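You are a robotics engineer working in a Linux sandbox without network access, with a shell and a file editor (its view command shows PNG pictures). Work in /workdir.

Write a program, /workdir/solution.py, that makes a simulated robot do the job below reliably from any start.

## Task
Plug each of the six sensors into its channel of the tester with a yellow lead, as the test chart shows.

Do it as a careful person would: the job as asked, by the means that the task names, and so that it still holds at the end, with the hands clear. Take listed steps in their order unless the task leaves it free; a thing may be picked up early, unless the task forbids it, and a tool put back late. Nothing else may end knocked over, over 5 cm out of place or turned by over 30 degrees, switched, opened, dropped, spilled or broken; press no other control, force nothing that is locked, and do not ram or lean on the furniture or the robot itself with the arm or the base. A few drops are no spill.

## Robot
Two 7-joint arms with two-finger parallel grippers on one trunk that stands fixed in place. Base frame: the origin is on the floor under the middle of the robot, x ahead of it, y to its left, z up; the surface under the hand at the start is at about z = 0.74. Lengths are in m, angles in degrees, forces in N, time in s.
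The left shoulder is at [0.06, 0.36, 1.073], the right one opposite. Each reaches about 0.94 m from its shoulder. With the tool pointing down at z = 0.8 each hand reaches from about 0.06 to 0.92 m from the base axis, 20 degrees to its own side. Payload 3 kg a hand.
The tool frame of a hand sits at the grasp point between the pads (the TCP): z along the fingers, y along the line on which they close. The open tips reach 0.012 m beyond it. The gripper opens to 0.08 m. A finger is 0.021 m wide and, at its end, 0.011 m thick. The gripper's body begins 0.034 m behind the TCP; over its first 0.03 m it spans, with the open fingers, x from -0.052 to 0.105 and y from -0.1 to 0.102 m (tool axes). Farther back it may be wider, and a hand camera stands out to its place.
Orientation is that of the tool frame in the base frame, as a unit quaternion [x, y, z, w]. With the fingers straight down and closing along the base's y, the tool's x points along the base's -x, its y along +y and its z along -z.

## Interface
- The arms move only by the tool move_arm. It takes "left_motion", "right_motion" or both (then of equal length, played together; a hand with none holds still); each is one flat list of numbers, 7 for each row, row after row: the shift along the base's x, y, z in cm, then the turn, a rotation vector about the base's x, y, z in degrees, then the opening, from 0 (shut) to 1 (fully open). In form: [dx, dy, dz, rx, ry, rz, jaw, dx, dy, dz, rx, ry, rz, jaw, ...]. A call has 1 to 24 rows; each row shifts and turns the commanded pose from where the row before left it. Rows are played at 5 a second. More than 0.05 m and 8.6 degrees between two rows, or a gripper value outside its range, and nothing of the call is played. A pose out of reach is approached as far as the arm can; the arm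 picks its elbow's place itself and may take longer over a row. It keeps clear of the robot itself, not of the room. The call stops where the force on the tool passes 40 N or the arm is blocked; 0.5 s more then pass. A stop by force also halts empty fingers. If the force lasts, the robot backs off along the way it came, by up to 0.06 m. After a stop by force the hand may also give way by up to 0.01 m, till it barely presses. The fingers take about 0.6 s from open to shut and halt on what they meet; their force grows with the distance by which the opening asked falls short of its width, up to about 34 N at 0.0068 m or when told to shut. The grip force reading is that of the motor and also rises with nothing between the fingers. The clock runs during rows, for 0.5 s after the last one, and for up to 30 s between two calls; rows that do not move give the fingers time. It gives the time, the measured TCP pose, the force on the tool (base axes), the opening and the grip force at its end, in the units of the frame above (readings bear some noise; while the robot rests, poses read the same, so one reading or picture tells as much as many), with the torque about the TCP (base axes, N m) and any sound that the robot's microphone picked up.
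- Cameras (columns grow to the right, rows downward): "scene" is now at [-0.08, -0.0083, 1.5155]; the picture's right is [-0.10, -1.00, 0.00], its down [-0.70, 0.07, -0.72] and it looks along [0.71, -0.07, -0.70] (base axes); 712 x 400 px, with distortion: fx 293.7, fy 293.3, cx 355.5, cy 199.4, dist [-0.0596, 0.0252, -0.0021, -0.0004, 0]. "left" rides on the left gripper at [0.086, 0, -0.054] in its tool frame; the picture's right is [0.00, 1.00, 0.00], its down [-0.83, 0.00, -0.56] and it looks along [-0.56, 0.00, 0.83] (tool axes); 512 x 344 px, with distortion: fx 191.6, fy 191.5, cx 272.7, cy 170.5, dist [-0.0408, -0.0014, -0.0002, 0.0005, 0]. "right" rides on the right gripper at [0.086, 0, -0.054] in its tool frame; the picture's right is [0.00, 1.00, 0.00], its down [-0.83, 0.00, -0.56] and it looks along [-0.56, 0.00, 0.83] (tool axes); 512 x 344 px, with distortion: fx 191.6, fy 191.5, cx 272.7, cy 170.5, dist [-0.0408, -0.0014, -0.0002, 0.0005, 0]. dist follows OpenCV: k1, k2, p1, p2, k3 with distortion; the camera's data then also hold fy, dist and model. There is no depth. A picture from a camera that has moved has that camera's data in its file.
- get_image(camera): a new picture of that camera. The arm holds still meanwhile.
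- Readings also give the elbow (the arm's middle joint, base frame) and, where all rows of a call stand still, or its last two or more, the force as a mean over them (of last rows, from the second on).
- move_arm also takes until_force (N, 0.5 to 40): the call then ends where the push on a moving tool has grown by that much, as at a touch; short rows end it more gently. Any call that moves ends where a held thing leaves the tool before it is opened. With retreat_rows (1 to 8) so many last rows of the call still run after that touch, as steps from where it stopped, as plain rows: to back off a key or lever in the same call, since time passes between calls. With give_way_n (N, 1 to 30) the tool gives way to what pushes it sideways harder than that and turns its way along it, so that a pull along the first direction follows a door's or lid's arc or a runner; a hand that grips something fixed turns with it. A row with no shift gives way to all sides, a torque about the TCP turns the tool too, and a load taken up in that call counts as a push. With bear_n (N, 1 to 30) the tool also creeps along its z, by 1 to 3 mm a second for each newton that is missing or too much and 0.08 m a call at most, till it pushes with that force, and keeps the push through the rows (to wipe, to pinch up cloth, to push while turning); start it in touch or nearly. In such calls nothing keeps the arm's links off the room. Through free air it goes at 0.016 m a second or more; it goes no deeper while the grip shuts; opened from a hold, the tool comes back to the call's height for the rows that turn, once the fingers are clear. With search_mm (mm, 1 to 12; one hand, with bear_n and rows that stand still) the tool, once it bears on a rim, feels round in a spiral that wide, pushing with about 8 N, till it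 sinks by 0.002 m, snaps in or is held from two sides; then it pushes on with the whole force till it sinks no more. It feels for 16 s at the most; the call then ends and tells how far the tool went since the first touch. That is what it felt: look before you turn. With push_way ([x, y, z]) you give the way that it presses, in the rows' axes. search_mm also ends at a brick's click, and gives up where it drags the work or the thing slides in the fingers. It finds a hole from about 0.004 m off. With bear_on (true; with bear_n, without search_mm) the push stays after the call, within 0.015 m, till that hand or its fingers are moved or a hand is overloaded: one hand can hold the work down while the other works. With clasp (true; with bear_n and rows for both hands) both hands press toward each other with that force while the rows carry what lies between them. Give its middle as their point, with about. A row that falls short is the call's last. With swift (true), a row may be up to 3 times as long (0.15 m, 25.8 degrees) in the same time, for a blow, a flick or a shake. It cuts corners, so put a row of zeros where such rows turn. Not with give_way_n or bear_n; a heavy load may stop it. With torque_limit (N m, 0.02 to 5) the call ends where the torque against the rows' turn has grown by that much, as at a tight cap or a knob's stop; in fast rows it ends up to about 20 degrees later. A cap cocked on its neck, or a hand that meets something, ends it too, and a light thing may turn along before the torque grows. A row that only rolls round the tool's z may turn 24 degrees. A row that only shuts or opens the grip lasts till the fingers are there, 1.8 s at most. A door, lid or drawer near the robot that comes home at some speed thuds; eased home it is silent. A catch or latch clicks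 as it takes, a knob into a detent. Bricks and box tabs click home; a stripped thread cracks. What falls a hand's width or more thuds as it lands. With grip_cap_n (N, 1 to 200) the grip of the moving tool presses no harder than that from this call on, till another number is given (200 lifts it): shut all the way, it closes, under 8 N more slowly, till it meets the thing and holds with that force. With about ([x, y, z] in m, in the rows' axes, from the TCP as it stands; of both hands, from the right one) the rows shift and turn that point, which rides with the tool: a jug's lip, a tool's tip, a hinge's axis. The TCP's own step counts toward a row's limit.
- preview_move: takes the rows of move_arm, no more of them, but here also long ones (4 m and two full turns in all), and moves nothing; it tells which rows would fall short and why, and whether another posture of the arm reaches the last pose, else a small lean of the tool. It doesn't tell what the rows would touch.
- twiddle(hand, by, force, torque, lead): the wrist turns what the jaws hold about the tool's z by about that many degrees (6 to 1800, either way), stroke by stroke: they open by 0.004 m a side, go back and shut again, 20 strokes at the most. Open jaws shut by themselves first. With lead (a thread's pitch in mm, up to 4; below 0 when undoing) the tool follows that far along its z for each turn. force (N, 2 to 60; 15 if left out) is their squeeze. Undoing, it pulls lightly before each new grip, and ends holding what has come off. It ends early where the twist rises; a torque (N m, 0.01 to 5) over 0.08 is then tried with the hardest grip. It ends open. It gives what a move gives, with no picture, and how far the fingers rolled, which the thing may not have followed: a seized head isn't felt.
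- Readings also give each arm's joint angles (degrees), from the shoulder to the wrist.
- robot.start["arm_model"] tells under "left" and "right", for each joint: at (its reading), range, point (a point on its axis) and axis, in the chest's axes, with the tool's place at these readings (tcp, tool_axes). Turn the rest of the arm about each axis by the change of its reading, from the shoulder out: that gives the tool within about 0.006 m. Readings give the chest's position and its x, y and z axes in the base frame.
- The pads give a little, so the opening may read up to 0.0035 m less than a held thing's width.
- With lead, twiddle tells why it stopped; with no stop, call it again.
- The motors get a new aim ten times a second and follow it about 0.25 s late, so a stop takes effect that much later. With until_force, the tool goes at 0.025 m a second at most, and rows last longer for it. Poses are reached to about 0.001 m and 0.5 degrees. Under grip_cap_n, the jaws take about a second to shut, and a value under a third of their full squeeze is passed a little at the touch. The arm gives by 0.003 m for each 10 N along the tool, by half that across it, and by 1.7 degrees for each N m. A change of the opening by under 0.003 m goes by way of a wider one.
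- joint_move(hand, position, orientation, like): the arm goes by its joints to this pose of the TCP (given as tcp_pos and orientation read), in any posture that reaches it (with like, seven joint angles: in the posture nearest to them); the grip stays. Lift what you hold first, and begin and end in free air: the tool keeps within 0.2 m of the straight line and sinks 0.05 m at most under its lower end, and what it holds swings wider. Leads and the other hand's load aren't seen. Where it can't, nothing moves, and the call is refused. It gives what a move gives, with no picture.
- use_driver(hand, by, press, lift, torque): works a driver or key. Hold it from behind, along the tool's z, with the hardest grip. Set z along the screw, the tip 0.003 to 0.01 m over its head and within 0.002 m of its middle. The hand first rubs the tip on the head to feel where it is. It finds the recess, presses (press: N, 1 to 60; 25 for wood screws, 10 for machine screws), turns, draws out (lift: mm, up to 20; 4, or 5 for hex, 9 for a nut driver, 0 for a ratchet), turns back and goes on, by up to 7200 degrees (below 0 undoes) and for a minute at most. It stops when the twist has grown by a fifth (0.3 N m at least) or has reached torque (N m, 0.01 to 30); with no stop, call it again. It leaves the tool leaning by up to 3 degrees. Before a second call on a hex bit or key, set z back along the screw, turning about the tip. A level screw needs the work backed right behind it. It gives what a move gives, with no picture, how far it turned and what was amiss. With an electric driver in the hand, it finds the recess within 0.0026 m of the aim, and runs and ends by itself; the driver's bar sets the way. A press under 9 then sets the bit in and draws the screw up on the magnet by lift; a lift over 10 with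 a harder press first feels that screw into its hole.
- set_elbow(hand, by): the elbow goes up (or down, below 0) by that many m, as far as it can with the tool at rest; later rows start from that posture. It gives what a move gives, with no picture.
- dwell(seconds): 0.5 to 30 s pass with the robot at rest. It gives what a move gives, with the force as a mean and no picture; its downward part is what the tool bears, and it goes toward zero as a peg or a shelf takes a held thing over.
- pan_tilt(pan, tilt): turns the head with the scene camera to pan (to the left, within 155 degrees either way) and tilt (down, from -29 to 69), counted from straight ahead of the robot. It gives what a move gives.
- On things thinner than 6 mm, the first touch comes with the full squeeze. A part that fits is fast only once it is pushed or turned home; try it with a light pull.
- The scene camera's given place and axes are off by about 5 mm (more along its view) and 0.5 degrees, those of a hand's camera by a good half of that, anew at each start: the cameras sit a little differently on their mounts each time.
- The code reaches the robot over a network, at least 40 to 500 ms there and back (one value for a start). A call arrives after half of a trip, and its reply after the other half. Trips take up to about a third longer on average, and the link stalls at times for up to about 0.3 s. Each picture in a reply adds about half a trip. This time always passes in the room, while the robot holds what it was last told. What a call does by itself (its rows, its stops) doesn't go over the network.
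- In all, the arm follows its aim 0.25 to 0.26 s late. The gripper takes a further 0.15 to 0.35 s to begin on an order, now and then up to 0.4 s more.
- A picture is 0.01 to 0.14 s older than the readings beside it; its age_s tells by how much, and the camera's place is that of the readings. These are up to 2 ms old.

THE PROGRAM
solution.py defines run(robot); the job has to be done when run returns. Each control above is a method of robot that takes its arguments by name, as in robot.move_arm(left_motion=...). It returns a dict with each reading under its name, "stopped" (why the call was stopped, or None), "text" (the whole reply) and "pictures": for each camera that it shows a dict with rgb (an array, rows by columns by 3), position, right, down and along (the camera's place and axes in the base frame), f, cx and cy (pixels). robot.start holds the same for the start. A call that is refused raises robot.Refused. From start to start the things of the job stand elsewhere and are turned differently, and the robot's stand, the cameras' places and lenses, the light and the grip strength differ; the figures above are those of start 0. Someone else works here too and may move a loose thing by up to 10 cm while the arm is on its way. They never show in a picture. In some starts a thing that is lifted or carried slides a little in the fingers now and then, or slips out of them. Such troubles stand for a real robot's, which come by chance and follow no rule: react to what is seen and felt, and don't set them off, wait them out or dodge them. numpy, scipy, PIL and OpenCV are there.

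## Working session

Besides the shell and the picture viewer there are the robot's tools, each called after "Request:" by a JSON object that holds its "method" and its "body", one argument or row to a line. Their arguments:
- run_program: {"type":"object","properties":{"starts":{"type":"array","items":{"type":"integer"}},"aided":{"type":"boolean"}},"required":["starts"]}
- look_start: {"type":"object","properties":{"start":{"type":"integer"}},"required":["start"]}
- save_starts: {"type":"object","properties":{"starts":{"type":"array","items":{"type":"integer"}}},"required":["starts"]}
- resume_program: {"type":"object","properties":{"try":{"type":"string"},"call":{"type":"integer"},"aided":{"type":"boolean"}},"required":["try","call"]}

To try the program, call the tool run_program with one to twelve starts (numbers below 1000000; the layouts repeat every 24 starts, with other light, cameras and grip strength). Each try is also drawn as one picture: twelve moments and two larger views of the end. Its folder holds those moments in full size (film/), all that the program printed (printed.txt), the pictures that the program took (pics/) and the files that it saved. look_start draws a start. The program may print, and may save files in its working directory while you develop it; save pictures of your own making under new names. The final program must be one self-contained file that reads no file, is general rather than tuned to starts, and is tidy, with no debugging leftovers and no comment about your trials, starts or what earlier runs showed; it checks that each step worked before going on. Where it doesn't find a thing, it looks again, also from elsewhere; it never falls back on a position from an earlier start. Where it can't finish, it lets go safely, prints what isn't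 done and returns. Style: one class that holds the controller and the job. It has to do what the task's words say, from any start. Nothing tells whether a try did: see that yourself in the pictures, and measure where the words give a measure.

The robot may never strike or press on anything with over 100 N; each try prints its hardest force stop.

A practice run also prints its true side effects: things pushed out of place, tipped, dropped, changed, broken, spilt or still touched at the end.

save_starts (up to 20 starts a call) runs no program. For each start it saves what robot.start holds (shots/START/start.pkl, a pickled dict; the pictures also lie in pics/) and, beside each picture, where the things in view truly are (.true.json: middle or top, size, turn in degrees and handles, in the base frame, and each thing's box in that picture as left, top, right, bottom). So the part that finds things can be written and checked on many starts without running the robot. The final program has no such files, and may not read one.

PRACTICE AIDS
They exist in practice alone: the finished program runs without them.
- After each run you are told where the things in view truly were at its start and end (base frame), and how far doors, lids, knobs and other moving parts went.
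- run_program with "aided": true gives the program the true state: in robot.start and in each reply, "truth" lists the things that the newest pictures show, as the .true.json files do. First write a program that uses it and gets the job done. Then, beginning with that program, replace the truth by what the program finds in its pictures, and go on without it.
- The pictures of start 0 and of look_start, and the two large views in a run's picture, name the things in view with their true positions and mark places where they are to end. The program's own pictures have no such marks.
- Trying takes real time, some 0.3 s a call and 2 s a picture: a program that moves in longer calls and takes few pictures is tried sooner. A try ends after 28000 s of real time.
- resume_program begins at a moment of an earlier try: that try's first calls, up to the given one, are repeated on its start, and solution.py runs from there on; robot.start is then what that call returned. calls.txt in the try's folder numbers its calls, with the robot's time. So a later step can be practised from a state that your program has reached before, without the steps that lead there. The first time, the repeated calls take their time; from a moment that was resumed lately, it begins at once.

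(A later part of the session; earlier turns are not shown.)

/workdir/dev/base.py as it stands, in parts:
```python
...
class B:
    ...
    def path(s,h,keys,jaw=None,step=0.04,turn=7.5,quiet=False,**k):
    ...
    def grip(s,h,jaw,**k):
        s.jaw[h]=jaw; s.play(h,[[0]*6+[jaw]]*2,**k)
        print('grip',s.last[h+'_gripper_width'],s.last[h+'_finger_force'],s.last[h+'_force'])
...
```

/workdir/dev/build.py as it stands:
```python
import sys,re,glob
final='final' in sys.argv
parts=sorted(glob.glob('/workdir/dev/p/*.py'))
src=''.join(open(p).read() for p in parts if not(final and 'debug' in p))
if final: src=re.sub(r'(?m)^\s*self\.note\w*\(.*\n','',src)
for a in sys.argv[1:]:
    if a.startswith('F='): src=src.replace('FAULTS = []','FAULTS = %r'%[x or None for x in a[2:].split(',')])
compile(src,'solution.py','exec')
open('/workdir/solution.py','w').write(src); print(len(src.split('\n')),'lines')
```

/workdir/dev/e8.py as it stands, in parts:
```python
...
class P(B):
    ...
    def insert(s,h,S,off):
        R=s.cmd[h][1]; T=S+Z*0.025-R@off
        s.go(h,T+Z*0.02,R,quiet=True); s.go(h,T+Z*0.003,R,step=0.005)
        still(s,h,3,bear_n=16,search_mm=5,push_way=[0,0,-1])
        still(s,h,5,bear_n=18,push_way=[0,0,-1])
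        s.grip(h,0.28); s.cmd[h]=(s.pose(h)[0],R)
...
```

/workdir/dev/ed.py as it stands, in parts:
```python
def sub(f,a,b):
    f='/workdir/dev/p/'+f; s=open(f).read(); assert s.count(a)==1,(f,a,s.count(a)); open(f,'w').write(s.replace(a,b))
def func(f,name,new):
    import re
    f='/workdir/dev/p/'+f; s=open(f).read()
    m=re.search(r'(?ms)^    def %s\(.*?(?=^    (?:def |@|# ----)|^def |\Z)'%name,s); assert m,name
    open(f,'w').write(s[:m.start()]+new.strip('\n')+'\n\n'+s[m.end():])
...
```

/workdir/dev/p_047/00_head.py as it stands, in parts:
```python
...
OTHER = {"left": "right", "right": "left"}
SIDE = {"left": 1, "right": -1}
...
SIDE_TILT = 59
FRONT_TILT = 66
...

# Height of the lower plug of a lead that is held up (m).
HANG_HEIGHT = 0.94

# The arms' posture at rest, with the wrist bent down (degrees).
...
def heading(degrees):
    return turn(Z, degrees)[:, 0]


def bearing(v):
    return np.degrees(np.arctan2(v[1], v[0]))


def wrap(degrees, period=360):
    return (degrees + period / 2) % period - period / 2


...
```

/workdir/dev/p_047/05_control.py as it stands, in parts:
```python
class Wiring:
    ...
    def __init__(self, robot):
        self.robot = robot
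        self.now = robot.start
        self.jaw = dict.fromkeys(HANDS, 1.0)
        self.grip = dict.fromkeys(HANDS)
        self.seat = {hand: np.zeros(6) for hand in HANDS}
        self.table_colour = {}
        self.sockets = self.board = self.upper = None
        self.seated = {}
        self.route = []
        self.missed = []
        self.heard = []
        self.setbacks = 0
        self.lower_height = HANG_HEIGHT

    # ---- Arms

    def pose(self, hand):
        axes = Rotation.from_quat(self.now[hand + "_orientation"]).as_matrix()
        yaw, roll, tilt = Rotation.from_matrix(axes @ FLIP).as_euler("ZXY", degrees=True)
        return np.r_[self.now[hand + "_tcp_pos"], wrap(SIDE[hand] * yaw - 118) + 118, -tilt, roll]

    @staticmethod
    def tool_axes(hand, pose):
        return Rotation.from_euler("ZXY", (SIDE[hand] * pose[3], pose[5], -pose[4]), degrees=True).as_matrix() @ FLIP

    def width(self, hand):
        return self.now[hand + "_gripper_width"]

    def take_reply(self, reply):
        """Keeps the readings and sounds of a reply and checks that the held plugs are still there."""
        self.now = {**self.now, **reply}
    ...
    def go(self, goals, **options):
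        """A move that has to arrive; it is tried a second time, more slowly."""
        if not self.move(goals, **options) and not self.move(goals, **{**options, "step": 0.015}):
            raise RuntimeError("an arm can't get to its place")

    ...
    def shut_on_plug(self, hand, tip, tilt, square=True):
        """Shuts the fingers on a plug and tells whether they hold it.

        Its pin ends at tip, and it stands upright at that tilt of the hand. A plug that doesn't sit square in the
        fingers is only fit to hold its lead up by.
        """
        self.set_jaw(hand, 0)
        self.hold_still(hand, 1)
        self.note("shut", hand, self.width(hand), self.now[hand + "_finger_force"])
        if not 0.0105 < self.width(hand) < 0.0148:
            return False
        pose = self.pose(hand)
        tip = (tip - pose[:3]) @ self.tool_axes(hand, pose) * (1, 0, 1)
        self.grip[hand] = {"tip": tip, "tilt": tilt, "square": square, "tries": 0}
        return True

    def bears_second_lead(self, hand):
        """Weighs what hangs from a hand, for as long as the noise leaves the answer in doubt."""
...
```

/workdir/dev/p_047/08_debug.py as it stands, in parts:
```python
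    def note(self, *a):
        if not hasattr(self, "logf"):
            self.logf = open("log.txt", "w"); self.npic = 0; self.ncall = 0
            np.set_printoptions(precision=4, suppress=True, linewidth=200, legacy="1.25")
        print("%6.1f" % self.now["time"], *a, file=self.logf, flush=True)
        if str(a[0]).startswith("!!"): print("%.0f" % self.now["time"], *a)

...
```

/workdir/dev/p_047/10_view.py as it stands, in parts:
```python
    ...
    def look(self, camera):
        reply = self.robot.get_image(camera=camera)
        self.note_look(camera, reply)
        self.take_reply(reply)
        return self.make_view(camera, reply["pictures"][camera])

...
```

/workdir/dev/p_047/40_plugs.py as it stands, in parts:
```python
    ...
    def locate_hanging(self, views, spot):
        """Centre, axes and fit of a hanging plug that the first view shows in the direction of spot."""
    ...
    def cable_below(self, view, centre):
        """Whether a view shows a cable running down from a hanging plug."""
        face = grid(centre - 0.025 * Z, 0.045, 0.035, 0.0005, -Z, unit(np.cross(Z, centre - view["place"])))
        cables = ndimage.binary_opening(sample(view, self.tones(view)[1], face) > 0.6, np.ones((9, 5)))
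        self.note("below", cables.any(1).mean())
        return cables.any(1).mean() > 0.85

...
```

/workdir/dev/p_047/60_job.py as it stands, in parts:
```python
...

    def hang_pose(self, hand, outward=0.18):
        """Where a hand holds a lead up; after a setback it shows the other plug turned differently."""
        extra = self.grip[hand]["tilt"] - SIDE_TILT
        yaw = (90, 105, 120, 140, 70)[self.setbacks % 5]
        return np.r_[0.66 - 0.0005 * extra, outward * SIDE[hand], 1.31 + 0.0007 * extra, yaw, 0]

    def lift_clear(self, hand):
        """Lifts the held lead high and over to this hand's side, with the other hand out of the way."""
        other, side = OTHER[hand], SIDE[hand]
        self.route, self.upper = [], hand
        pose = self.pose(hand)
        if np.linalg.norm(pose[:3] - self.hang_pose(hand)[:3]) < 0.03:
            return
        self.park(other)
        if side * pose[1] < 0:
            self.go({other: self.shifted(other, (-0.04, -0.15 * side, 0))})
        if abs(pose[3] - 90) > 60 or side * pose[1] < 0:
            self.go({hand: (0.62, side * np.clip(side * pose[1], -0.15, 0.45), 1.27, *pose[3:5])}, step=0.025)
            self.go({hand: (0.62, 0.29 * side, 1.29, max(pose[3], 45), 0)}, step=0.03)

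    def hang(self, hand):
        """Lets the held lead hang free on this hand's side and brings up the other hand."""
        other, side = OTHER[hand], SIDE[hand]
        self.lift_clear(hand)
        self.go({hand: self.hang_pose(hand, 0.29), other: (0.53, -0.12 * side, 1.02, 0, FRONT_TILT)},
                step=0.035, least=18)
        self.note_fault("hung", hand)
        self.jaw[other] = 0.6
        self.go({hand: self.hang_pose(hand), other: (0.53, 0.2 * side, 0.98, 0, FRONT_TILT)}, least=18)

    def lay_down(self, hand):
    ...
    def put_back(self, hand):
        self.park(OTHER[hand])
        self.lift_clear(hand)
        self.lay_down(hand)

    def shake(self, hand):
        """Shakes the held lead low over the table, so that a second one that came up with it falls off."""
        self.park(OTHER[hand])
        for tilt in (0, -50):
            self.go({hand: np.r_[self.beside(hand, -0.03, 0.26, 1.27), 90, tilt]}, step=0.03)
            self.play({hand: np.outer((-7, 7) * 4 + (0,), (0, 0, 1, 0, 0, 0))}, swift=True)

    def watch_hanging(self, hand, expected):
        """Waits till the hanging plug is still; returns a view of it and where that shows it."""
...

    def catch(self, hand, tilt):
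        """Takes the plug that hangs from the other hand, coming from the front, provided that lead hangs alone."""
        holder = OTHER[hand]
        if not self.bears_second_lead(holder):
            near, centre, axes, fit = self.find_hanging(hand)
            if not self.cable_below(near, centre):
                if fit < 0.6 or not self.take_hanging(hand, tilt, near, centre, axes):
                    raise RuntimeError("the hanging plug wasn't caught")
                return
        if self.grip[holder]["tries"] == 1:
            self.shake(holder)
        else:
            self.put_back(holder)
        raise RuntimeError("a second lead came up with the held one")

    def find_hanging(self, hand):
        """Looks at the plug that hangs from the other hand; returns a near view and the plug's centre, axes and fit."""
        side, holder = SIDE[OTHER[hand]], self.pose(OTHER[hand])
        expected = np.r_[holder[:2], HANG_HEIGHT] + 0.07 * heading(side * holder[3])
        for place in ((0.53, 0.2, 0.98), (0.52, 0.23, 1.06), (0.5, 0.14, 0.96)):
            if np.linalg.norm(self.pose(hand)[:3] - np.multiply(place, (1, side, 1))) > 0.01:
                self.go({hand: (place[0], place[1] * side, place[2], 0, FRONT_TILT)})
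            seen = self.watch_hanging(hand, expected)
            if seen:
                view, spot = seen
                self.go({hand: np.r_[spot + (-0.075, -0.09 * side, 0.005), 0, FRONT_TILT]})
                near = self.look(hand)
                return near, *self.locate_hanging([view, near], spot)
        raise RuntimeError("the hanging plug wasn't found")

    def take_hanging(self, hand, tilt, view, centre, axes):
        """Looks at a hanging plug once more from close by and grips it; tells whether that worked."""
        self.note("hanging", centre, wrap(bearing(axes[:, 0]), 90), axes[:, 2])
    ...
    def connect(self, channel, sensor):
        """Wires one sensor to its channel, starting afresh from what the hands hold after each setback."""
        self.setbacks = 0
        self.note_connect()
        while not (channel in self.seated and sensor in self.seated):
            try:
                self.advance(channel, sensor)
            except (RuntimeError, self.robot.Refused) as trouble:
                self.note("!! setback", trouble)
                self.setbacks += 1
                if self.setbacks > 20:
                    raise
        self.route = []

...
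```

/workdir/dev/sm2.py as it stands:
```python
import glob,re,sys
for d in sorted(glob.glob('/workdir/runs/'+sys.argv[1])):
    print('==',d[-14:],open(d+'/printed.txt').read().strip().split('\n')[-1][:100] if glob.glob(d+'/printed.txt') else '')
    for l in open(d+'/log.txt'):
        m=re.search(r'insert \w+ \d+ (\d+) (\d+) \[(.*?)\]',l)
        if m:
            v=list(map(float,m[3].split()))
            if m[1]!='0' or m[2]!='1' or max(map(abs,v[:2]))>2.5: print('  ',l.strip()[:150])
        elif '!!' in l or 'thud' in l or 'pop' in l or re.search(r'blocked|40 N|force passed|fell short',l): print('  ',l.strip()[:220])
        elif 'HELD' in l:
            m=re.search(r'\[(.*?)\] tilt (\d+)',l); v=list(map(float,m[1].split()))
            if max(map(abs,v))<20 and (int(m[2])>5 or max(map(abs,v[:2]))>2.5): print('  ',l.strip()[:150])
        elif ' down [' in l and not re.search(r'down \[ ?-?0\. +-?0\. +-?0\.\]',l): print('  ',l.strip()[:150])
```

```bash
cd /workdir/dev; cat > /tmp/e1.py <<'EOF'
import sys; sys.path.insert(0,'/workdir/dev')
from ed import *
sub('05_control.py','"square": square, "tries": 0}','"square": square, "yaw": 90, "tries": 0}')
func(J,'hang_pose','''
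    def hang_pose(self, hand, outward=0.18):
        """Where a hand holds a lead up; however it is turned, the other plug hangs about equally far to the side."""
        extra, yaw = self.grip[hand]["tilt"] - SIDE_TILT, self.grip[hand]["yaw"]
        outward += HANG_REACH * (1 - heading(yaw)[1])
        return np.r_[0.66 - 0.0005 * extra, outward * SIDE[hand], 1.31 + 0.0007 * extra, yaw, 0]

    def hanging_place(self, hand, pose):
        """Where the free plug is to be expected when a hand holds its lead up at this pose."""
        return np.r_[pose[:2], HANG_HEIGHT] + HANG_REACH * heading(SIDE[hand] * pose[3])

    def turn_lead(self, hand, degrees):
        """Has the hand that holds a lead up turn it by so much for the next try."""
        self.grip[hand]["yaw"] = np.clip(wrap(self.pose(hand)[3] + degrees - 120) + 120, -30, 270)
''')
sub(J,'''        if np.linalg.norm(pose[:3] - self.hang_pose(hand)[:3]) < 0.03:
            return
''','''        if pose[2] > 1.295:
            return
''')
sub(J,'''        self.go({hand: self.hang_pose(hand), other: (0.53, 0.2 * side, 0.98, 0, FRONT_TILT)}, least=18)
''','''        ready = self.hanging_place(hand, self.hang_pose(hand)) + (-0.13, -0.05 * side, 0.04)
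        self.go({hand: self.hang_pose(hand), other: np.r_[ready, 0, FRONT_TILT]}, least=18)
''')
func(J,'catch','''
    def catch(self, hand, tilt):
        """Takes the plug that hangs from the other hand, coming from the front, provided that lead hangs alone."""
        holder = OTHER[hand]
        if not self.bears_second_lead(holder):
            self.turn_lead(holder, 25)
            near, centre, axes, fit = self.find_hanging(hand)
            if not self.cable_below(near, centre):
                pin = axes[:, 2]
                if fit > 0.6 and np.linalg.norm(pin[:2]) > 0.36 and abs(bearing(pin)) > 40:
                    self.turn_lead(holder, -SIDE[holder] * bearing(pin))
                    raise RuntimeError("the hanging plug leans, and not away from the hand")
                if fit < 0.6 or not self.take_hanging(hand, tilt, near, centre, axes):
                    raise RuntimeError("the hanging plug wasn't caught")
                return
        if self.grip[holder]["tries"] == 1:
            self.shake(holder)
        else:
            self.put_back(holder)
        raise RuntimeError("a second lead came up with the held one")
''')
func(J,'find_hanging','''
    def find_hanging(self, hand):
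        """Looks at the plug that hangs from the other hand; returns a near view and the plug's centre, axes and fit."""
        side = SIDE[OTHER[hand]]
        expected = self.hanging_place(OTHER[hand], self.pose(OTHER[hand]))
        for back, inward, up in ((0.13, 0.05, 0.04), (0.14, 0.02, 0.12), (0.16, 0.11, 0.02)):
            place = expected + (-back, -inward * side, up)
            if np.linalg.norm(self.pose(hand)[:3] - place) > 0.01:
                self.go({hand: np.r_[place, 0, FRONT_TILT]})
            seen = self.watch_hanging(hand, expected)
            if seen:
                view, spot = seen
                self.go({hand: np.r_[spot + (-0.075, -0.09 * side, 0.005), 0, FRONT_TILT]})
                near = self.look(hand)
                return near, *self.locate_hanging([view, near], spot)
        raise RuntimeError("the hanging plug wasn't found")
''')
sub('00_head.py','''# Height of the lower plug of a lead that is held up (m).
HANG_HEIGHT = 0.94
''','''# Height of the lower plug of a lead that is held up, and how far it hangs from below the fingers (m).
HANG_HEIGHT = 0.94
HANG_REACH = 0.07
''')
sub('00_head.py','''        self.setbacks = 0
''','')
sub(J,'''        self.setbacks = 0
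''','''        setbacks = 0
''')
sub(J,'''                self.setbacks += 1
                if self.setbacks > 20:''','''                setbacks += 1
                if setbacks > 20:''')
sub(J,'''    def hanging_place(self, hand, pose):''','''    @staticmethod
    def hanging_place(hand, pose):''')
sub(J,'''            if not self.cable_below(near, centre):
                pin = axes[:, 2]
''','''            self.note("hanging0", centre, axes[:, 2], fit, self.pose(holder))
            if not self.cable_below(near, centre):
                pin = axes[:, 2]
''')
EOF
python3 /tmp/e1.py; grep -n "setbacks" p/*.py; python3 build.py F=top3,,top3,,top3,
```

```text
p/05_control.py:21:        self.setbacks = 0
p/60_job.py:464:        self.setbacks = 0
p/60_job.py:471:                self.setbacks += 1
p/60_job.py:472:                if self.setbacks > 20:
1267 linesTraceback (most recent call last):
  File "/tmp/e1.py", line 72, in <module>
    sub('00_head.py','''        self.setbacks = 0
    ~~~^^^^^^^^^^^^^^^^^^^^^^^^^^^^^^^^^^^^^^^^^^
    ''','')
    ^^^^^^^
  File "/workdir/dev/ed.py", line 2, in sub
    f='/workdir/dev/p/'+f; s=open(f).read(); assert s.count(a)==1,(f,a,s.count(a)); open(f,'w').write(s.replace(a,b))
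                                                    ^^^^^^^^^^^^^
AssertionError: ('/workdir/dev/p/00_head.py', '        self.setbacks = 0\n', 0)
```

```bash
cd /workdir/dev; python3 - <<'EOF'
s=open('/tmp/e1.py').read()
s="import sys; sys.path.insert(0,'/workdir/dev')\nfrom ed import *\n"+s[s.index("sub('00_head.py','''        self.setbacks"):].replace("sub('00_head.py','''        self.setbacks","sub('05_control.py','''        self.setbacks")
exec(s)
EOF
grep -n "setbacks" p/*.py; python3 build.py F=top3,,top3,,top3,; diff -r p p_047 | head -150
```

```text
p/60_job.py:466:        setbacks = 0
p/60_job.py:473:                setbacks += 1
p/60_job.py:474:                if setbacks > 20:
1268 lines
diff -r p/00_head.py p_047/00_head.py
55c55
< # Height of the lower plug of a lead that is held up, and how far it hangs from below the fingers (m).
---
> # Height of the lower plug of a lead that is held up (m).
57d56
< HANG_REACH = 0.07
diff -r p/05_control.py p_047/05_control.py
20a21
>         self.setbacks = 0
118c119
<         self.grip[hand] = {"tip": tip, "tilt": tilt, "square": square, "yaw": 90, "tries": 0}
---
>         self.grip[hand] = {"tip": tip, "tilt": tilt, "square": square, "tries": 0}
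diff -r p/60_job.py p_047/60_job.py
177,179c177,179
<         """Where a hand holds a lead up; however it is turned, the other plug hangs about equally far to the side."""
<         extra, yaw = self.grip[hand]["tilt"] - SIDE_TILT, self.grip[hand]["yaw"]
<         outward += HANG_REACH * (1 - heading(yaw)[1])
---
>         """Where a hand holds a lead up; after a setback it shows the other plug turned differently."""
>         extra = self.grip[hand]["tilt"] - SIDE_TILT
>         yaw = (90, 105, 120, 140, 70)[self.setbacks % 5]
182,190d181
<     @staticmethod
<     def hanging_place(hand, pose):
<         """Where the free plug is to be expected when a hand holds its lead up at this pose."""
<         return np.r_[pose[:2], HANG_HEIGHT] + HANG_REACH * heading(SIDE[hand] * pose[3])
< 
<     def turn_lead(self, hand, degrees):
<         """Has the hand that holds a lead up turn it by so much for the next try."""
<         self.grip[hand]["yaw"] = np.clip(wrap(self.pose(hand)[3] + degrees - 120) + 120, -30, 270)
< 
196c187
<         if pose[2] > 1.295:
---
>         if np.linalg.norm(pose[:3] - self.hang_pose(hand)[:3]) < 0.03:
213,214c204
<         ready = self.hanging_place(hand, self.hang_pose(hand)) + (-0.13, -0.05 * side, 0.04)
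<         self.go({hand: self.hang_pose(hand), other: np.r_[ready, 0, FRONT_TILT]}, least=18)
---
>         self.go({hand: self.hang_pose(hand), other: (0.53, 0.2 * side, 0.98, 0, FRONT_TILT)}, least=18)
256d245
<             self.turn_lead(holder, 25)
258d246
<             self.note("hanging0", centre, axes[:, 2], fit, self.pose(holder))
260,263d247
<                 pin = axes[:, 2]
<                 if fit > 0.6 and np.linalg.norm(pin[:2]) > 0.36 and abs(bearing(pin)) > 40:
<                     self.turn_lead(holder, -SIDE[holder] * bearing(pin))
<                     raise RuntimeError("the hanging plug leans, and not away from the hand")
275,280c259,263
<         side = SIDE[OTHER[hand]]
<         expected = self.hanging_place(OTHER[hand], self.pose(OTHER[hand]))
<         for back, inward, up in ((0.13, 0.05, 0.04), (0.14, 0.02, 0.12), (0.16, 0.11, 0.02)):
<             place = expected + (-back, -inward * side, up)
<             if np.linalg.norm(self.pose(hand)[:3] - place) > 0.01:
<                 self.go({hand: np.r_[place, 0, FRONT_TILT]})
---
>         side, holder = SIDE[OTHER[hand]], self.pose(OTHER[hand])
>         expected = np.r_[holder[:2], HANG_HEIGHT] + 0.07 * heading(side * holder[3])
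>         for place in ((0.53, 0.2, 0.98), (0.52, 0.23, 1.06), (0.5, 0.14, 0.96)):
>             if np.linalg.norm(self.pose(hand)[:3] - np.multiply(place, (1, side, 1))) > 0.01:
>                 self.go({hand: (place[0], place[1] * side, place[2], 0, FRONT_TILT)})
466c449
<         setbacks = 0
---
>         self.setbacks = 0
473,474c456,457
<                 setbacks += 1
<                 if setbacks > 20:
---
>                 self.setbacks += 1
>                 if self.setbacks > 20:
```

Request:
{"method": "run_program", "body": {
  "starts": [3516,3520,3523,3524,3525,3526,3527,3528],
  "aided": true
}}

```text
start 3516: the program ran to its end; ended at 1143 s after 501 calls; force stops 0; side effects: none; picture: runs/049_start3516/film.png
truly, at the start (base frame, m): test lead middle [0.664, 0.307, 0.744]; test plug middle [0.578, 0.224, 0.747], turned -14.0 degrees; test plug middle [0.617, 0.197, 0.747], turned 14.0 degrees; test lead middle [0.731, 0.327, 0.745]; test plug middle [0.696, 0.212, 0.747], turned -27.0 degrees; test plug middle [0.742, 0.208, 0.747], turned -161.0 degrees; test lead middle [0.791, 0.282, 0.744]; test plug middle [0.804, 0.163, 0.747], turned 154.0 degrees; test plug middle [0.85, 0.177, 0.747], turned -175.0 degrees; test lead middle [0.641, -0.366, 0.744]; test plug middle [0.573, -0.267, 0.747], turned 12.0 degrees; test plug middle [0.617, -0.249, 0.747], turned -31.0 degrees; test lead middle [0.715, -0.367, 0.744]; test plug middle [0.71, -0.248, 0.747], turned -28.0 degrees; test plug middle [0.757, -0.255, 0.747], turned 175.0 degrees; test lead middle [0.811, -0.363, 0.743]
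truly, at the end (base frame, m): test lead middle [0.695, 0.003, 0.84]; test plug middle [0.65, 0.09, 0.817], turned -90.0 degrees; test plug middle [0.78, -0.007, 0.818], turned -92.0 degrees; test lead middle [0.701, 0.103, 0.845]; test plug middle [0.65, 0.042, 0.817], turned 180.0 degrees; test plug middle [0.78, 0.09, 0.817], turned 0.0 degrees; test lead middle [0.742, -0.042, 0.861]; test plug middle [0.65, -0.054, 0.817], turned -91.0 degrees; test plug middle [0.78, 0.042, 0.818], turned -91.0 degrees; test lead middle [0.718, -0.097, 0.812]; test plug middle [0.65, -0.15, 0.817], turned 90.0 degrees; test plug middle [0.78, -0.054, 0.817], turned 91.0 degrees; test lead middle [0.719, -0.04, 0.815]; test plug middle [0.65, -0.006, 0.817], turned 90.0 degrees; test plug middle [0.78, -0.102, 0.817], turned 90.0 degrees; test lead middle [0.718, -0.102, 0.814]
227 !! FAULT 1 top3 left
232 !! setback a plug slipped out of the left hand
284 !! setback the hanging plug leans, and not away from the hand
597 !! FAULT 3 top3 left
601 !! setback a plug slipped out of the left hand
654 !! setback the hanging plug leans, and not away from the hand
953 !! FAULT 5 top3 left
958 !! setback a plug slipped out of the left hand
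1004 !! setback the hanging plug leans, and not away from the hand
All six sensors are connected.

start 3520: the program ran to its end; ended at 1115 s after 501 calls; force stops 0; side effects: none; picture: runs/049_start3520/film.png
truly, at the start (base frame, m): test lead middle [0.617, 0.298, 0.743]; test plug middle [0.612, 0.178, 0.747], turned 105.0 degrees; test plug middle [0.659, 0.186, 0.747], turned 85.0 degrees; test lead middle [0.753, 0.305, 0.743]; test plug middle [0.717, 0.191, 0.747], turned 90.0 degrees; test plug middle [0.765, 0.186, 0.747], turned 70.0 degrees; test lead middle [0.852, 0.334, 0.743]; test plug middle [0.801, 0.225, 0.747], turned 83.0 degrees; test plug middle [0.848, 0.214, 0.747], turned 63.0 degrees; test lead middle [0.653, -0.353, 0.743]; test plug middle [0.618, -0.238, 0.747], turned -79.0 degrees; test plug middle [0.666, -0.234, 0.747], turned -98.0 degrees; test lead middle [0.743, -0.349, 0.743]; test plug middle [0.709, -0.234, 0.747], turned -79.0 degrees; test plug middle [0.757, -0.231, 0.747], turned -98.0 degrees; test lead middle [0.895, -0.393, 0.743]
truly, at the end (base frame, m): test lead middle [0.703, 0.006, 0.826]; test plug middle [0.65, 0.09, 0.817], turned -90.0 degrees; test plug middle [0.78, -0.005, 0.817], turned -91.0 degrees; test lead middle [0.699, 0.011, 0.847]; test plug middle [0.65, -0.054, 0.817], turned -90.0 degrees; test plug middle [0.78, 0.042, 0.817], turned -92.0 degrees; test lead middle [0.728, 0.004, 0.89]; test plug middle [0.78, 0.09, 0.817], turned -91.0 degrees; test plug middle [0.65, 0.042, 0.817], turned -91.0 degrees; test lead middle [0.696, -0.054, 0.833]; test plug middle [0.65, -0.15, 0.817], turned 89.0 degrees; test plug middle [0.78, -0.054, 0.817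], turned 91.0 degrees; test lead middle [0.738, -0.022, 0.858]; test plug middle [0.65, -0.006, 0.817], turned 90.0 degrees; test plug middle [0.78, -0.102, 0.817], turned 91.0 degrees; test lead middle [0.74, -0.086, 0.858]
109 !! FAULT 0 top3 right
114 !! setback a plug slipped out of the right hand
166 !! setback the hanging plug leans, and not away from the hand
463 !! FAULT 2 top3 right
468 !! setback a plug slipped out of the right hand
520 !! setback the hanging plug leans, and not away from the hand
830 !! FAULT 4 top3 right
834 !! setback a plug slipped out of the right hand
879 !! setback the hanging plug leans, and not away from the hand
All six sensors are connected.

start 3523: the program ran to its end; ended at 1207 s after 509 calls; force stops 0; side effects: none; picture: runs/049_start3523/film.png
truly, at the start (base frame, m): test lead middle [0.623, 0.333, 0.743]; test plug middle [0.587, 0.219, 0.747], turned 90.0 degrees; test plug middle [0.635, 0.214, 0.747], turned 70.0 degrees; test lead middle [0.736, 0.327, 0.743]; test plug middle [0.7, 0.213, 0.747], turned 90.0 degrees; test plug middle [0.747, 0.208, 0.747], turned 70.0 degrees; test lead middle [0.817, 0.323, 0.743]; test plug middle [0.815, 0.204, 0.747], turned 107.0 degrees; test plug middle [0.862, 0.213, 0.747], turned 86.0 degrees; test lead middle [0.612, -0.356, 0.743]; test plug middle [0.609, -0.237, 0.747], turned -94.0 degrees; test plug middle [0.656, -0.245, 0.747], turned -113.0 degrees; test lead middle [0.713, -0.349, 0.743]; test plug middle [0.711, -0.23, 0.747], turned -94.0 degrees; test plug middle [0.758, -0.239, 0.747], turned -113.0 degrees; test lead middle [0.873, -0.384, 0.743]
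truly, at the end (base frame, m): test lead middle [0.694, 0.005, 0.843]; test plug middle [0.65, 0.09, 0.817], turned -91.0 degrees; test plug middle [0.78, -0.006, 0.817], turned -91.0 degrees; test lead middle [0.742, -0.042, 0.863]; test plug middle [0.65, -0.054, 0.817], turned -91.0 degrees; test plug middle [0.78, 0.042, 0.818], turned -90.0 degrees; test lead middle [0.737, 0.02, 0.863]; test plug middle [0.65, 0.042, 0.817], turned -91.0 degrees; test plug middle [0.78, 0.09, 0.817], turned -90.0 degrees; test lead middle [0.719, -0.099, 0.812]; test plug middle [0.65, -0.15, 0.817], turned 90.0 degrees; test plug middle [0.78, -0.054, 0.817], turned 89.0 degrees; test lead middle [0.717, -0.04, 0.815]; test plug middle [0.649, -0.006, 0.817], turned 90.0 degrees; test plug middle [0.78, -0.102, 0.817], turned 90.0 degrees; test lead middle [0.717, -0.103, 0.814]
252 !! FAULT 1 top3 left
257 !! setback a plug slipped out of the left hand
312 !! setback the hanging plug leans, and not away from the hand
633 !! FAULT 3 top3 left
638 !! setback a plug slipped out of the left hand
692 !! setback the hanging plug leans, and not away from the hand
1024 !! FAULT 5 top3 left
1028 !! setback a plug slipped out of the left hand
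1076 !! setback the hanging plug leans, and not away from the hand
All six sensors are connected.

start 3524: the program ran to its end; ended at 1343 s after 513 calls; force stops 0; side effects: none; picture: runs/049_start3524/film.png
truly, at the start (base frame, m): test lead middle [0.654, 0.316, 0.743]; test plug middle [0.593, 0.214, 0.747], turned 77.0 degrees; test plug middle [0.638, 0.198, 0.747], turned 56.0 degrees; test lead middle [0.735, 0.273, 0.743]; test plug middle [0.721, 0.154, 0.747], turned 101.0 degrees; test plug middle [0.768, 0.158, 0.747], turned 81.0 degrees; test lead middle [0.849, 0.329, 0.743]; test plug middle [0.839, 0.21, 0.747], turned 103.0 degrees; test plug middle [0.886, 0.215, 0.747], turned 83.0 degrees; test lead middle [0.582, -0.351, 0.743]; test plug middle [0.567, -0.233, 0.747], turned -89.0 degrees; test plug middle [0.615, -0.237, 0.747], turned -108.0 degrees; test lead middle [0.754, -0.395, 0.743]; test plug middle [0.71, -0.278, 0.747], turned 121.0 degrees; test plug middle [0.757, -0.282, 0.747], turned -81.0 degrees; test lead middle [0.822, -0.359, 0.743]
truly, at the end (base frame, m): test lead middle [0.694, 0.003, 0.84]; test plug middle [0.65, 0.09, 0.817], turned -90.0 degrees; test plug middle [0.78, -0.006, 0.817], turned -91.0 degrees; test lead middle [0.743, -0.041, 0.862]; test plug middle [0.65, -0.054, 0.817], turned -90.0 degrees; test plug middle [0.78, 0.042, 0.817], turned -90.0 degrees; test lead middle [0.737, 0.022, 0.864]; test plug middle [0.651, 0.042, 0.817], turned -90.0 degrees; test plug middle [0.78, 0.091, 0.817], turned -91.0 degrees; test lead middle [0.719, -0.099, 0.813]; test plug middle [0.65, -0.15, 0.817], turned 90.0 degrees; test plug middle [0.78, -0.055, 0.817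], turned 92.0 degrees; test lead middle [0.718, -0.042, 0.815]; test plug middle [0.65, -0.006, 0.817], turned 90.0 degrees; test plug middle [0.78, -0.102, 0.817], turned 92.0 degrees; test lead middle [0.72, -0.102, 0.813]
281 !! FAULT 1 top3 left
286 !! setback a plug slipped out of the left hand
339 !! setback the hanging plug leans, and not away from the hand
696 !! FAULT 3 top3 left
702 !! setback a plug slipped out of the left hand
761 !! setback the hanging plug leans, and not away from the hand
1121 !! FAULT 5 top3 left
1126 !! setback a plug slipped out of the left hand
1195 !! setback the hanging plug leans, and not away from the hand
All six sensors are connected.

start 3525: the program ran to its end; ended at 1258 s after 496 calls; force stops 0; side effects: none; picture: runs/049_start3525/film.png
truly, at the start (base frame, m): test lead middle [0.642, 0.283, 0.743]; test plug middle [0.587, 0.177, 0.747], turned 81.0 degrees; test plug middle [0.633, 0.164, 0.747], turned 60.0 degrees; test lead middle [0.772, 0.313, 0.743]; test plug middle [0.717, 0.206, 0.747], turned 80.0 degrees; test plug middle [0.763, 0.193, 0.747], turned 63.0 degrees; test lead middle [0.857, 0.288, 0.743]; test plug middle [0.87, 0.169, 0.747], turned 113.0 degrees; test plug middle [0.915, 0.183, 0.747], turned 95.0 degrees; test lead middle [0.539, -0.312, 0.741]; test plug middle [0.584, -0.201, 0.747], turned -72.0 degrees; test plug middle [0.624, -0.228, 0.747], turned -40.0 degrees; test lead middle [0.746, -0.352, 0.744]; test plug middle [0.681, -0.25, 0.747], turned -9.0 degrees; test plug middle [0.728, -0.234, 0.747], turned 88.0 degrees; test lead middle [0.747, -0.372, 0.745]
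truly, at the end (base frame, m): test lead middle [0.701, -0.003, 0.833]; test plug middle [0.65, 0.09, 0.817], turned -90.0 degrees; test plug middle [0.78, -0.006, 0.817], turned -91.0 degrees; test lead middle [0.71, -0.002, 0.829]; test plug middle [0.65, -0.054, 0.817], turned -90.0 degrees; test plug middle [0.78, 0.042, 0.817], turned -93.0 degrees; test lead middle [0.729, 0.003, 0.887]; test plug middle [0.78, 0.09, 0.817], turned -92.0 degrees; test plug middle [0.651, 0.042, 0.817], turned -90.0 degrees; test lead middle [0.697, -0.059, 0.84]; test plug middle [0.65, -0.15, 0.817], turned 90.0 degrees; test plug middle [0.78, -0.054, 0.817], turned 91.0 degrees; test lead middle [0.738, -0.025, 0.853]; test plug middle [0.65, -0.006, 0.817], turned 90.0 degrees; test plug middle [0.78, -0.102, 0.817], turned 91.0 degrees; test lead middle [0.733, -0.085, 0.866]
130 !! FAULT 0 top3 right
136 !! setback a plug slipped out of the right hand
188 !! setback the hanging plug leans, and not away from the hand
529 !! FAULT 2 top3 right
534 !! setback a plug slipped out of the right hand
586 !! setback the hanging plug leans, and not away from the hand
923 !! FAULT 4 top3 right
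929 !! setback a plug slipped out of the right hand
980 !! setback the hanging plug leans, and not away from the hand
All six sensors are connected.

start 3526: the program ran to its end; ended at 1102 s after 505 calls; force stops 0; side effects: none; picture: runs/049_start3526/film.png
truly, at the start (base frame, m): test lead middle [0.544, 0.321, 0.742]; test plug middle [0.58, 0.207, 0.747], turned 118.0 degrees; test plug middle [0.622, 0.23, 0.747], turned 31.0 degrees; test lead middle [0.654, 0.28, 0.743]; test plug middle [0.679, 0.163, 0.747], turned 121.0 degrees; test plug middle [0.723, 0.182, 0.747], turned 98.0 degrees; test lead middle [0.76, 0.322, 0.743]; test plug middle [0.791, 0.206, 0.747], turned 123.0 degrees; test plug middle [0.834, 0.228, 0.747], turned 102.0 degrees; test lead middle [0.611, -0.352, 0.744]; test plug middle [0.598, -0.23, 0.747], turned 16.0 degrees; test plug middle [0.646, -0.241, 0.747], turned -131.0 degrees; test lead middle [0.672, -0.386, 0.744]; test plug middle [0.706, -0.281, 0.747], turned -121.0 degrees; test plug middle [0.753, -0.288, 0.747], turned 84.0 degrees; test lead middle [0.85, -0.369, 0.743]
truly, at the end (base frame, m): test lead middle [0.704, 0.004, 0.825]; test plug middle [0.65, 0.09, 0.817], turned -90.0 degrees; test plug middle [0.78, -0.005, 0.817], turned -91.0 degrees; test lead middle [0.699, 0.006, 0.843]; test plug middle [0.65, -0.054, 0.817], turned -89.0 degrees; test plug middle [0.78, 0.042, 0.817], turned -91.0 degrees; test lead middle [0.701, 0.041, 0.847]; test plug middle [0.65, 0.042, 0.817], turned -90.0 degrees; test plug middle [0.78, 0.091, 0.817], turned -91.0 degrees; test lead middle [0.695, -0.056, 0.833]; test plug middle [0.65, -0.15, 0.817], turned 90.0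 degrees; test plug middle [0.78, -0.054, 0.817], turned 91.0 degrees; test lead middle [0.715, -0.13, 0.818]; test plug middle [0.651, -0.102, 0.817], turned -90.0 degrees; test plug middle [0.78, -0.15, 0.817], turned -89.0 degrees; test lead middle [0.737, -0.023, 0.856]
110 !! FAULT 0 top3 right
114 !! setback a plug slipped out of the right hand
173 !! setback the hanging plug leans, and not away from the hand
466 !! FAULT 2 top3 right
471 !! setback a plug slipped out of the right hand
516 !! setback the hanging plug leans, and not away from the hand
816 !! FAULT 4 top3 right
820 !! setback a plug slipped out of the right hand
867 !! setback the hanging plug leans, and not away from the hand
All six sensors are connected.

start 3527: the program ran to its end; ended at 1137 s after 523 calls; force stops 0; side effects: none; picture: runs/049_start3527/film.png
truly, at the start (base frame, m): test lead middle [0.617, 0.368, 0.744]; test plug middle [0.632, 0.25, 0.747], turned 64.0 degrees; test plug middle [0.676, 0.265, 0.747], turned 112.0 degrees; test lead middle [0.675, 0.312, 0.743]; test plug middle [0.674, 0.193, 0.747], turned 144.0 degrees; test plug middle [0.721, 0.201, 0.747], turned 78.0 degrees; test lead middle [0.863, 0.325, 0.743]; test plug middle [0.797, 0.225, 0.747], turned 75.0 degrees; test plug middle [0.842, 0.207, 0.747], turned 54.0 degrees; test lead middle [0.679, -0.382, 0.744]; test plug middle [0.606, -0.289, 0.747], turned -166.0 degrees; test plug middle [0.646, -0.268, 0.747], turned -155.0 degrees; test lead middle [0.743, -0.415, 0.744]; test plug middle [0.718, -0.299, 0.747], turned -84.0 degrees; test plug middle [0.766, -0.297, 0.747], turned -172.0 degrees; test lead middle [0.839, -0.406, 0.743]
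truly, at the end (base frame, m): test lead middle [0.722, 0.0, 0.868]; test plug middle [0.78, 0.09, 0.817], turned 179.0 degrees; test plug middle [0.65, 0.042, 0.817], turned 1.0 degrees; test lead middle [0.719, 0.037, 0.813]; test plug middle [0.65, 0.09, 0.817], turned -89.0 degrees; test plug middle [0.78, -0.007, 0.818], turned -91.0 degrees; test lead middle [0.699, 0.014, 0.846]; test plug middle [0.65, -0.054, 0.817], turned -90.0 degrees; test plug middle [0.78, 0.042, 0.817], turned -92.0 degrees; test lead middle [0.713, -0.076, 0.827]; test plug middle [0.65, -0.15, 0.817], turned 91.0 degrees; test plug middle [0.78, -0.053, 0.817], turned 1.0 degrees; test lead middle [0.693, -0.14, 0.851]; test plug middle [0.651, -0.102, 0.817], turned -89.0 degrees; test plug middle [0.78, -0.15, 0.817], turned -89.0 degrees; test lead middle [0.74, -0.023, 0.857]
108 !! FAULT 0 top3 right
112 !! setback a plug slipped out of the right hand
157 !! setback the hanging plug leans, and not away from the hand
474 !! FAULT 2 top3 right
479 !! setback a plug slipped out of the right hand
530 !! setback the hanging plug leans, and not away from the hand
766 !! setback something is in the way of the fingers
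784 !! setback something is in the way of the fingers
856 !! FAULT 4 top3 right
860 !! setback a plug slipped out of the right hand
905 !! setback the hanging plug leans, and not away from the hand
All six sensors are connected.

start 3528: the program ran to its end; ended at 1080 s after 502 calls; force stops 0; side effects: none; picture: runs/049_start3528/film.png
truly, at the start (base frame, m): test lead middle [0.631, 0.305, 0.745]; test plug middle [0.576, 0.197, 0.747], turned -12.0 degrees; test plug middle [0.623, 0.188, 0.747], turned 3.0 degrees; test lead middle [0.691, 0.323, 0.743]; test plug middle [0.705, 0.205, 0.747], turned 115.0 degrees; test plug middle [0.748, 0.218, 0.747], turned 81.0 degrees; test lead middle [0.838, 0.327, 0.743]; test plug middle [0.813, 0.21, 0.747], turned 96.0 degrees; test plug middle [0.861, 0.209, 0.747], turned 76.0 degrees; test lead middle [0.556, -0.323, 0.743]; test plug middle [0.569, -0.205, 0.747], turned -56.0 degrees; test plug middle [0.615, -0.22, 0.747], turned -95.0 degrees; test lead middle [0.739, -0.351, 0.743]; test plug middle [0.721, -0.233, 0.747], turned -87.0 degrees; test plug middle [0.769, -0.235, 0.747], turned -106.0 degrees; test lead middle [0.818, -0.364, 0.743]
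truly, at the end (base frame, m): test lead middle [0.695, 0.004, 0.844]; test plug middle [0.65, 0.09, 0.817], turned -90.0 degrees; test plug middle [0.78, -0.006, 0.817], turned -91.0 degrees; test lead middle [0.744, -0.039, 0.866]; test plug middle [0.651, -0.054, 0.817], turned -90.0 degrees; test plug middle [0.78, 0.043, 0.817], turned -91.0 degrees; test lead middle [0.737, 0.023, 0.864]; test plug middle [0.78, 0.09, 0.817], turned -91.0 degrees; test plug middle [0.65, 0.042, 0.817], turned -90.0 degrees; test lead middle [0.719, -0.099, 0.813]; test plug middle [0.65, -0.15, 0.817], turned 90.0 degrees; test plug middle [0.78, -0.054, 0.817], turned 91.0 degrees; test lead middle [0.718, -0.042, 0.815]; test plug middle [0.65, -0.006, 0.817], turned 90.0 degrees; test plug middle [0.78, -0.102, 0.817], turned 91.0 degrees; test lead middle [0.717, -0.105, 0.817]
222 !! FAULT 1 top3 left
227 !! setback a plug slipped out of the left hand
271 !! setback the hanging plug leans, and not away from the hand
559 !! FAULT 3 top3 left
564 !! setback a plug slipped out of the left hand
610 !! setback the hanging plug leans, and not away from the hand
902 !! FAULT 5 top3 left
907 !! setback a plug slipped out of the left hand
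952 !! setback the hanging plug leans, and not away from the hand
All six sensors are connected.
```

```bash
cd /workdir/dev; cp -r p p_049; python3 sm2.py '049_*' | grep -v "FAULT\|slipped\|leans" | cut -c1-160 | head -60; python3 build.py F=hung,,top5,,after,,low4,,top2,,lifted,,low6,,top4,,untrue,,top6,
```

```text
== /049_start3516 All six sensors are connected.
   323.5 HELD left true-mine [-0.2 -0.1  1.9] tilt 33 yaw -15.0
   694.2 HELD left true-mine [-0.1  0.   1.2] tilt 32 yaw -21.0
   1057.8 HELD left true-mine [ 1.2 -0.4  1.2] tilt 32 yaw 87.0
== /049_start3520 All six sensors are connected.
   212.4 HELD right true-mine [ 0.5  0.3 -0.9] tilt 34 yaw -7.0
   559.4 HELD right true-mine [ 0.2 -0.4 -1. ] tilt 32 yaw -4.0
== /049_start3523 All six sensors are connected.
   355.0 HELD left true-mine [ 0.3 -0.1  1.1] tilt 36 yaw -18.0
   732.8 HELD left true-mine [ 0.3 -0.5  0.8] tilt 32 yaw -7.0
   1117.3 HELD left true-mine [ 0.1 -0.2  1.1] tilt 34 yaw -11.0
== /049_start3524 All six sensors are connected.
   385.8 HELD left true-mine [-0.   0.1 -0.6] tilt 32 yaw -4.0
   807.2 HELD left true-mine [ 1.4 -0.2 -1.9] tilt 32 yaw -8.0
   1240.4 HELD left true-mine [ 0.  -0.2 -1.4] tilt 35 yaw 5.0
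== /049_start3525 All six sensors are connected.
   233.1 HELD right true-mine [ 0.3 -0.4 -1.1] tilt 32 yaw 0.0
   627.9 HELD right true-mine [-0.2  0.2 -0.9] tilt 31 yaw -2.0
== /049_start3526 All six sensors are connected.
   212.6 HELD right true-mine [ 1.   0.3 -0.8] tilt 31 yaw 15.0
   904.5 HELD right true-mine [ 0.9  0.8 -1.6] tilt 27 yaw -169.0
== /049_start3527 All six sensors are connected.
   198.0 HELD right true-mine [-0.   0.4 -7.2] tilt 11 yaw -55.0
   245.9 insert right 3 0 1 [-1.4  4.  -3.5]
   350.4 HELD left true-mine [ 0.1  2.9 -1.5] tilt 11 yaw -90.0
   367.8 insert left 2 0 1 [-0.9 -5.  -8. ]
   731.9 HELD right true-mine [ 2.6 -0.  -3. ] tilt 1 yaw -90.0
   766.5 !! setback something is in the way of the fingers
   783.7 !! setback something is in the way of the fingers
   807.1 down [ 0.0327  0.0309 -0.    ] [-0.0003 -0.0007  0.0002 -0.0163  0.0384 -0.0476] [-0.3, 0.6, 0.5]
   845.0 HELD left true-mine [ 2.8 -1.5 -4.2] tilt 1 yaw -122.0
   941.4 HELD right true-mine [ 0.7  0.1 -1. ] tilt 29 yaw -167.0
   993.2 HELD left true-mine [ 3.1 -0.1 -3.5] tilt 4 yaw -89.0
   1006.9 insert left 10 0 1 [-2.7  0.9 -6.4]
== /049_start3528 All six sensors are connected.
   305.7 HELD left true-mine [-0.   0.1 -0.1] tilt 34 yaw -1.0
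   648.0 HELD left true-mine [ 0.2  0.1 -0.9] tilt 36 yaw -7.0
   990.3 HELD left true-mine [-0.3  0.3  0.1] tilt 29 yaw 12.0
1268 lines
```

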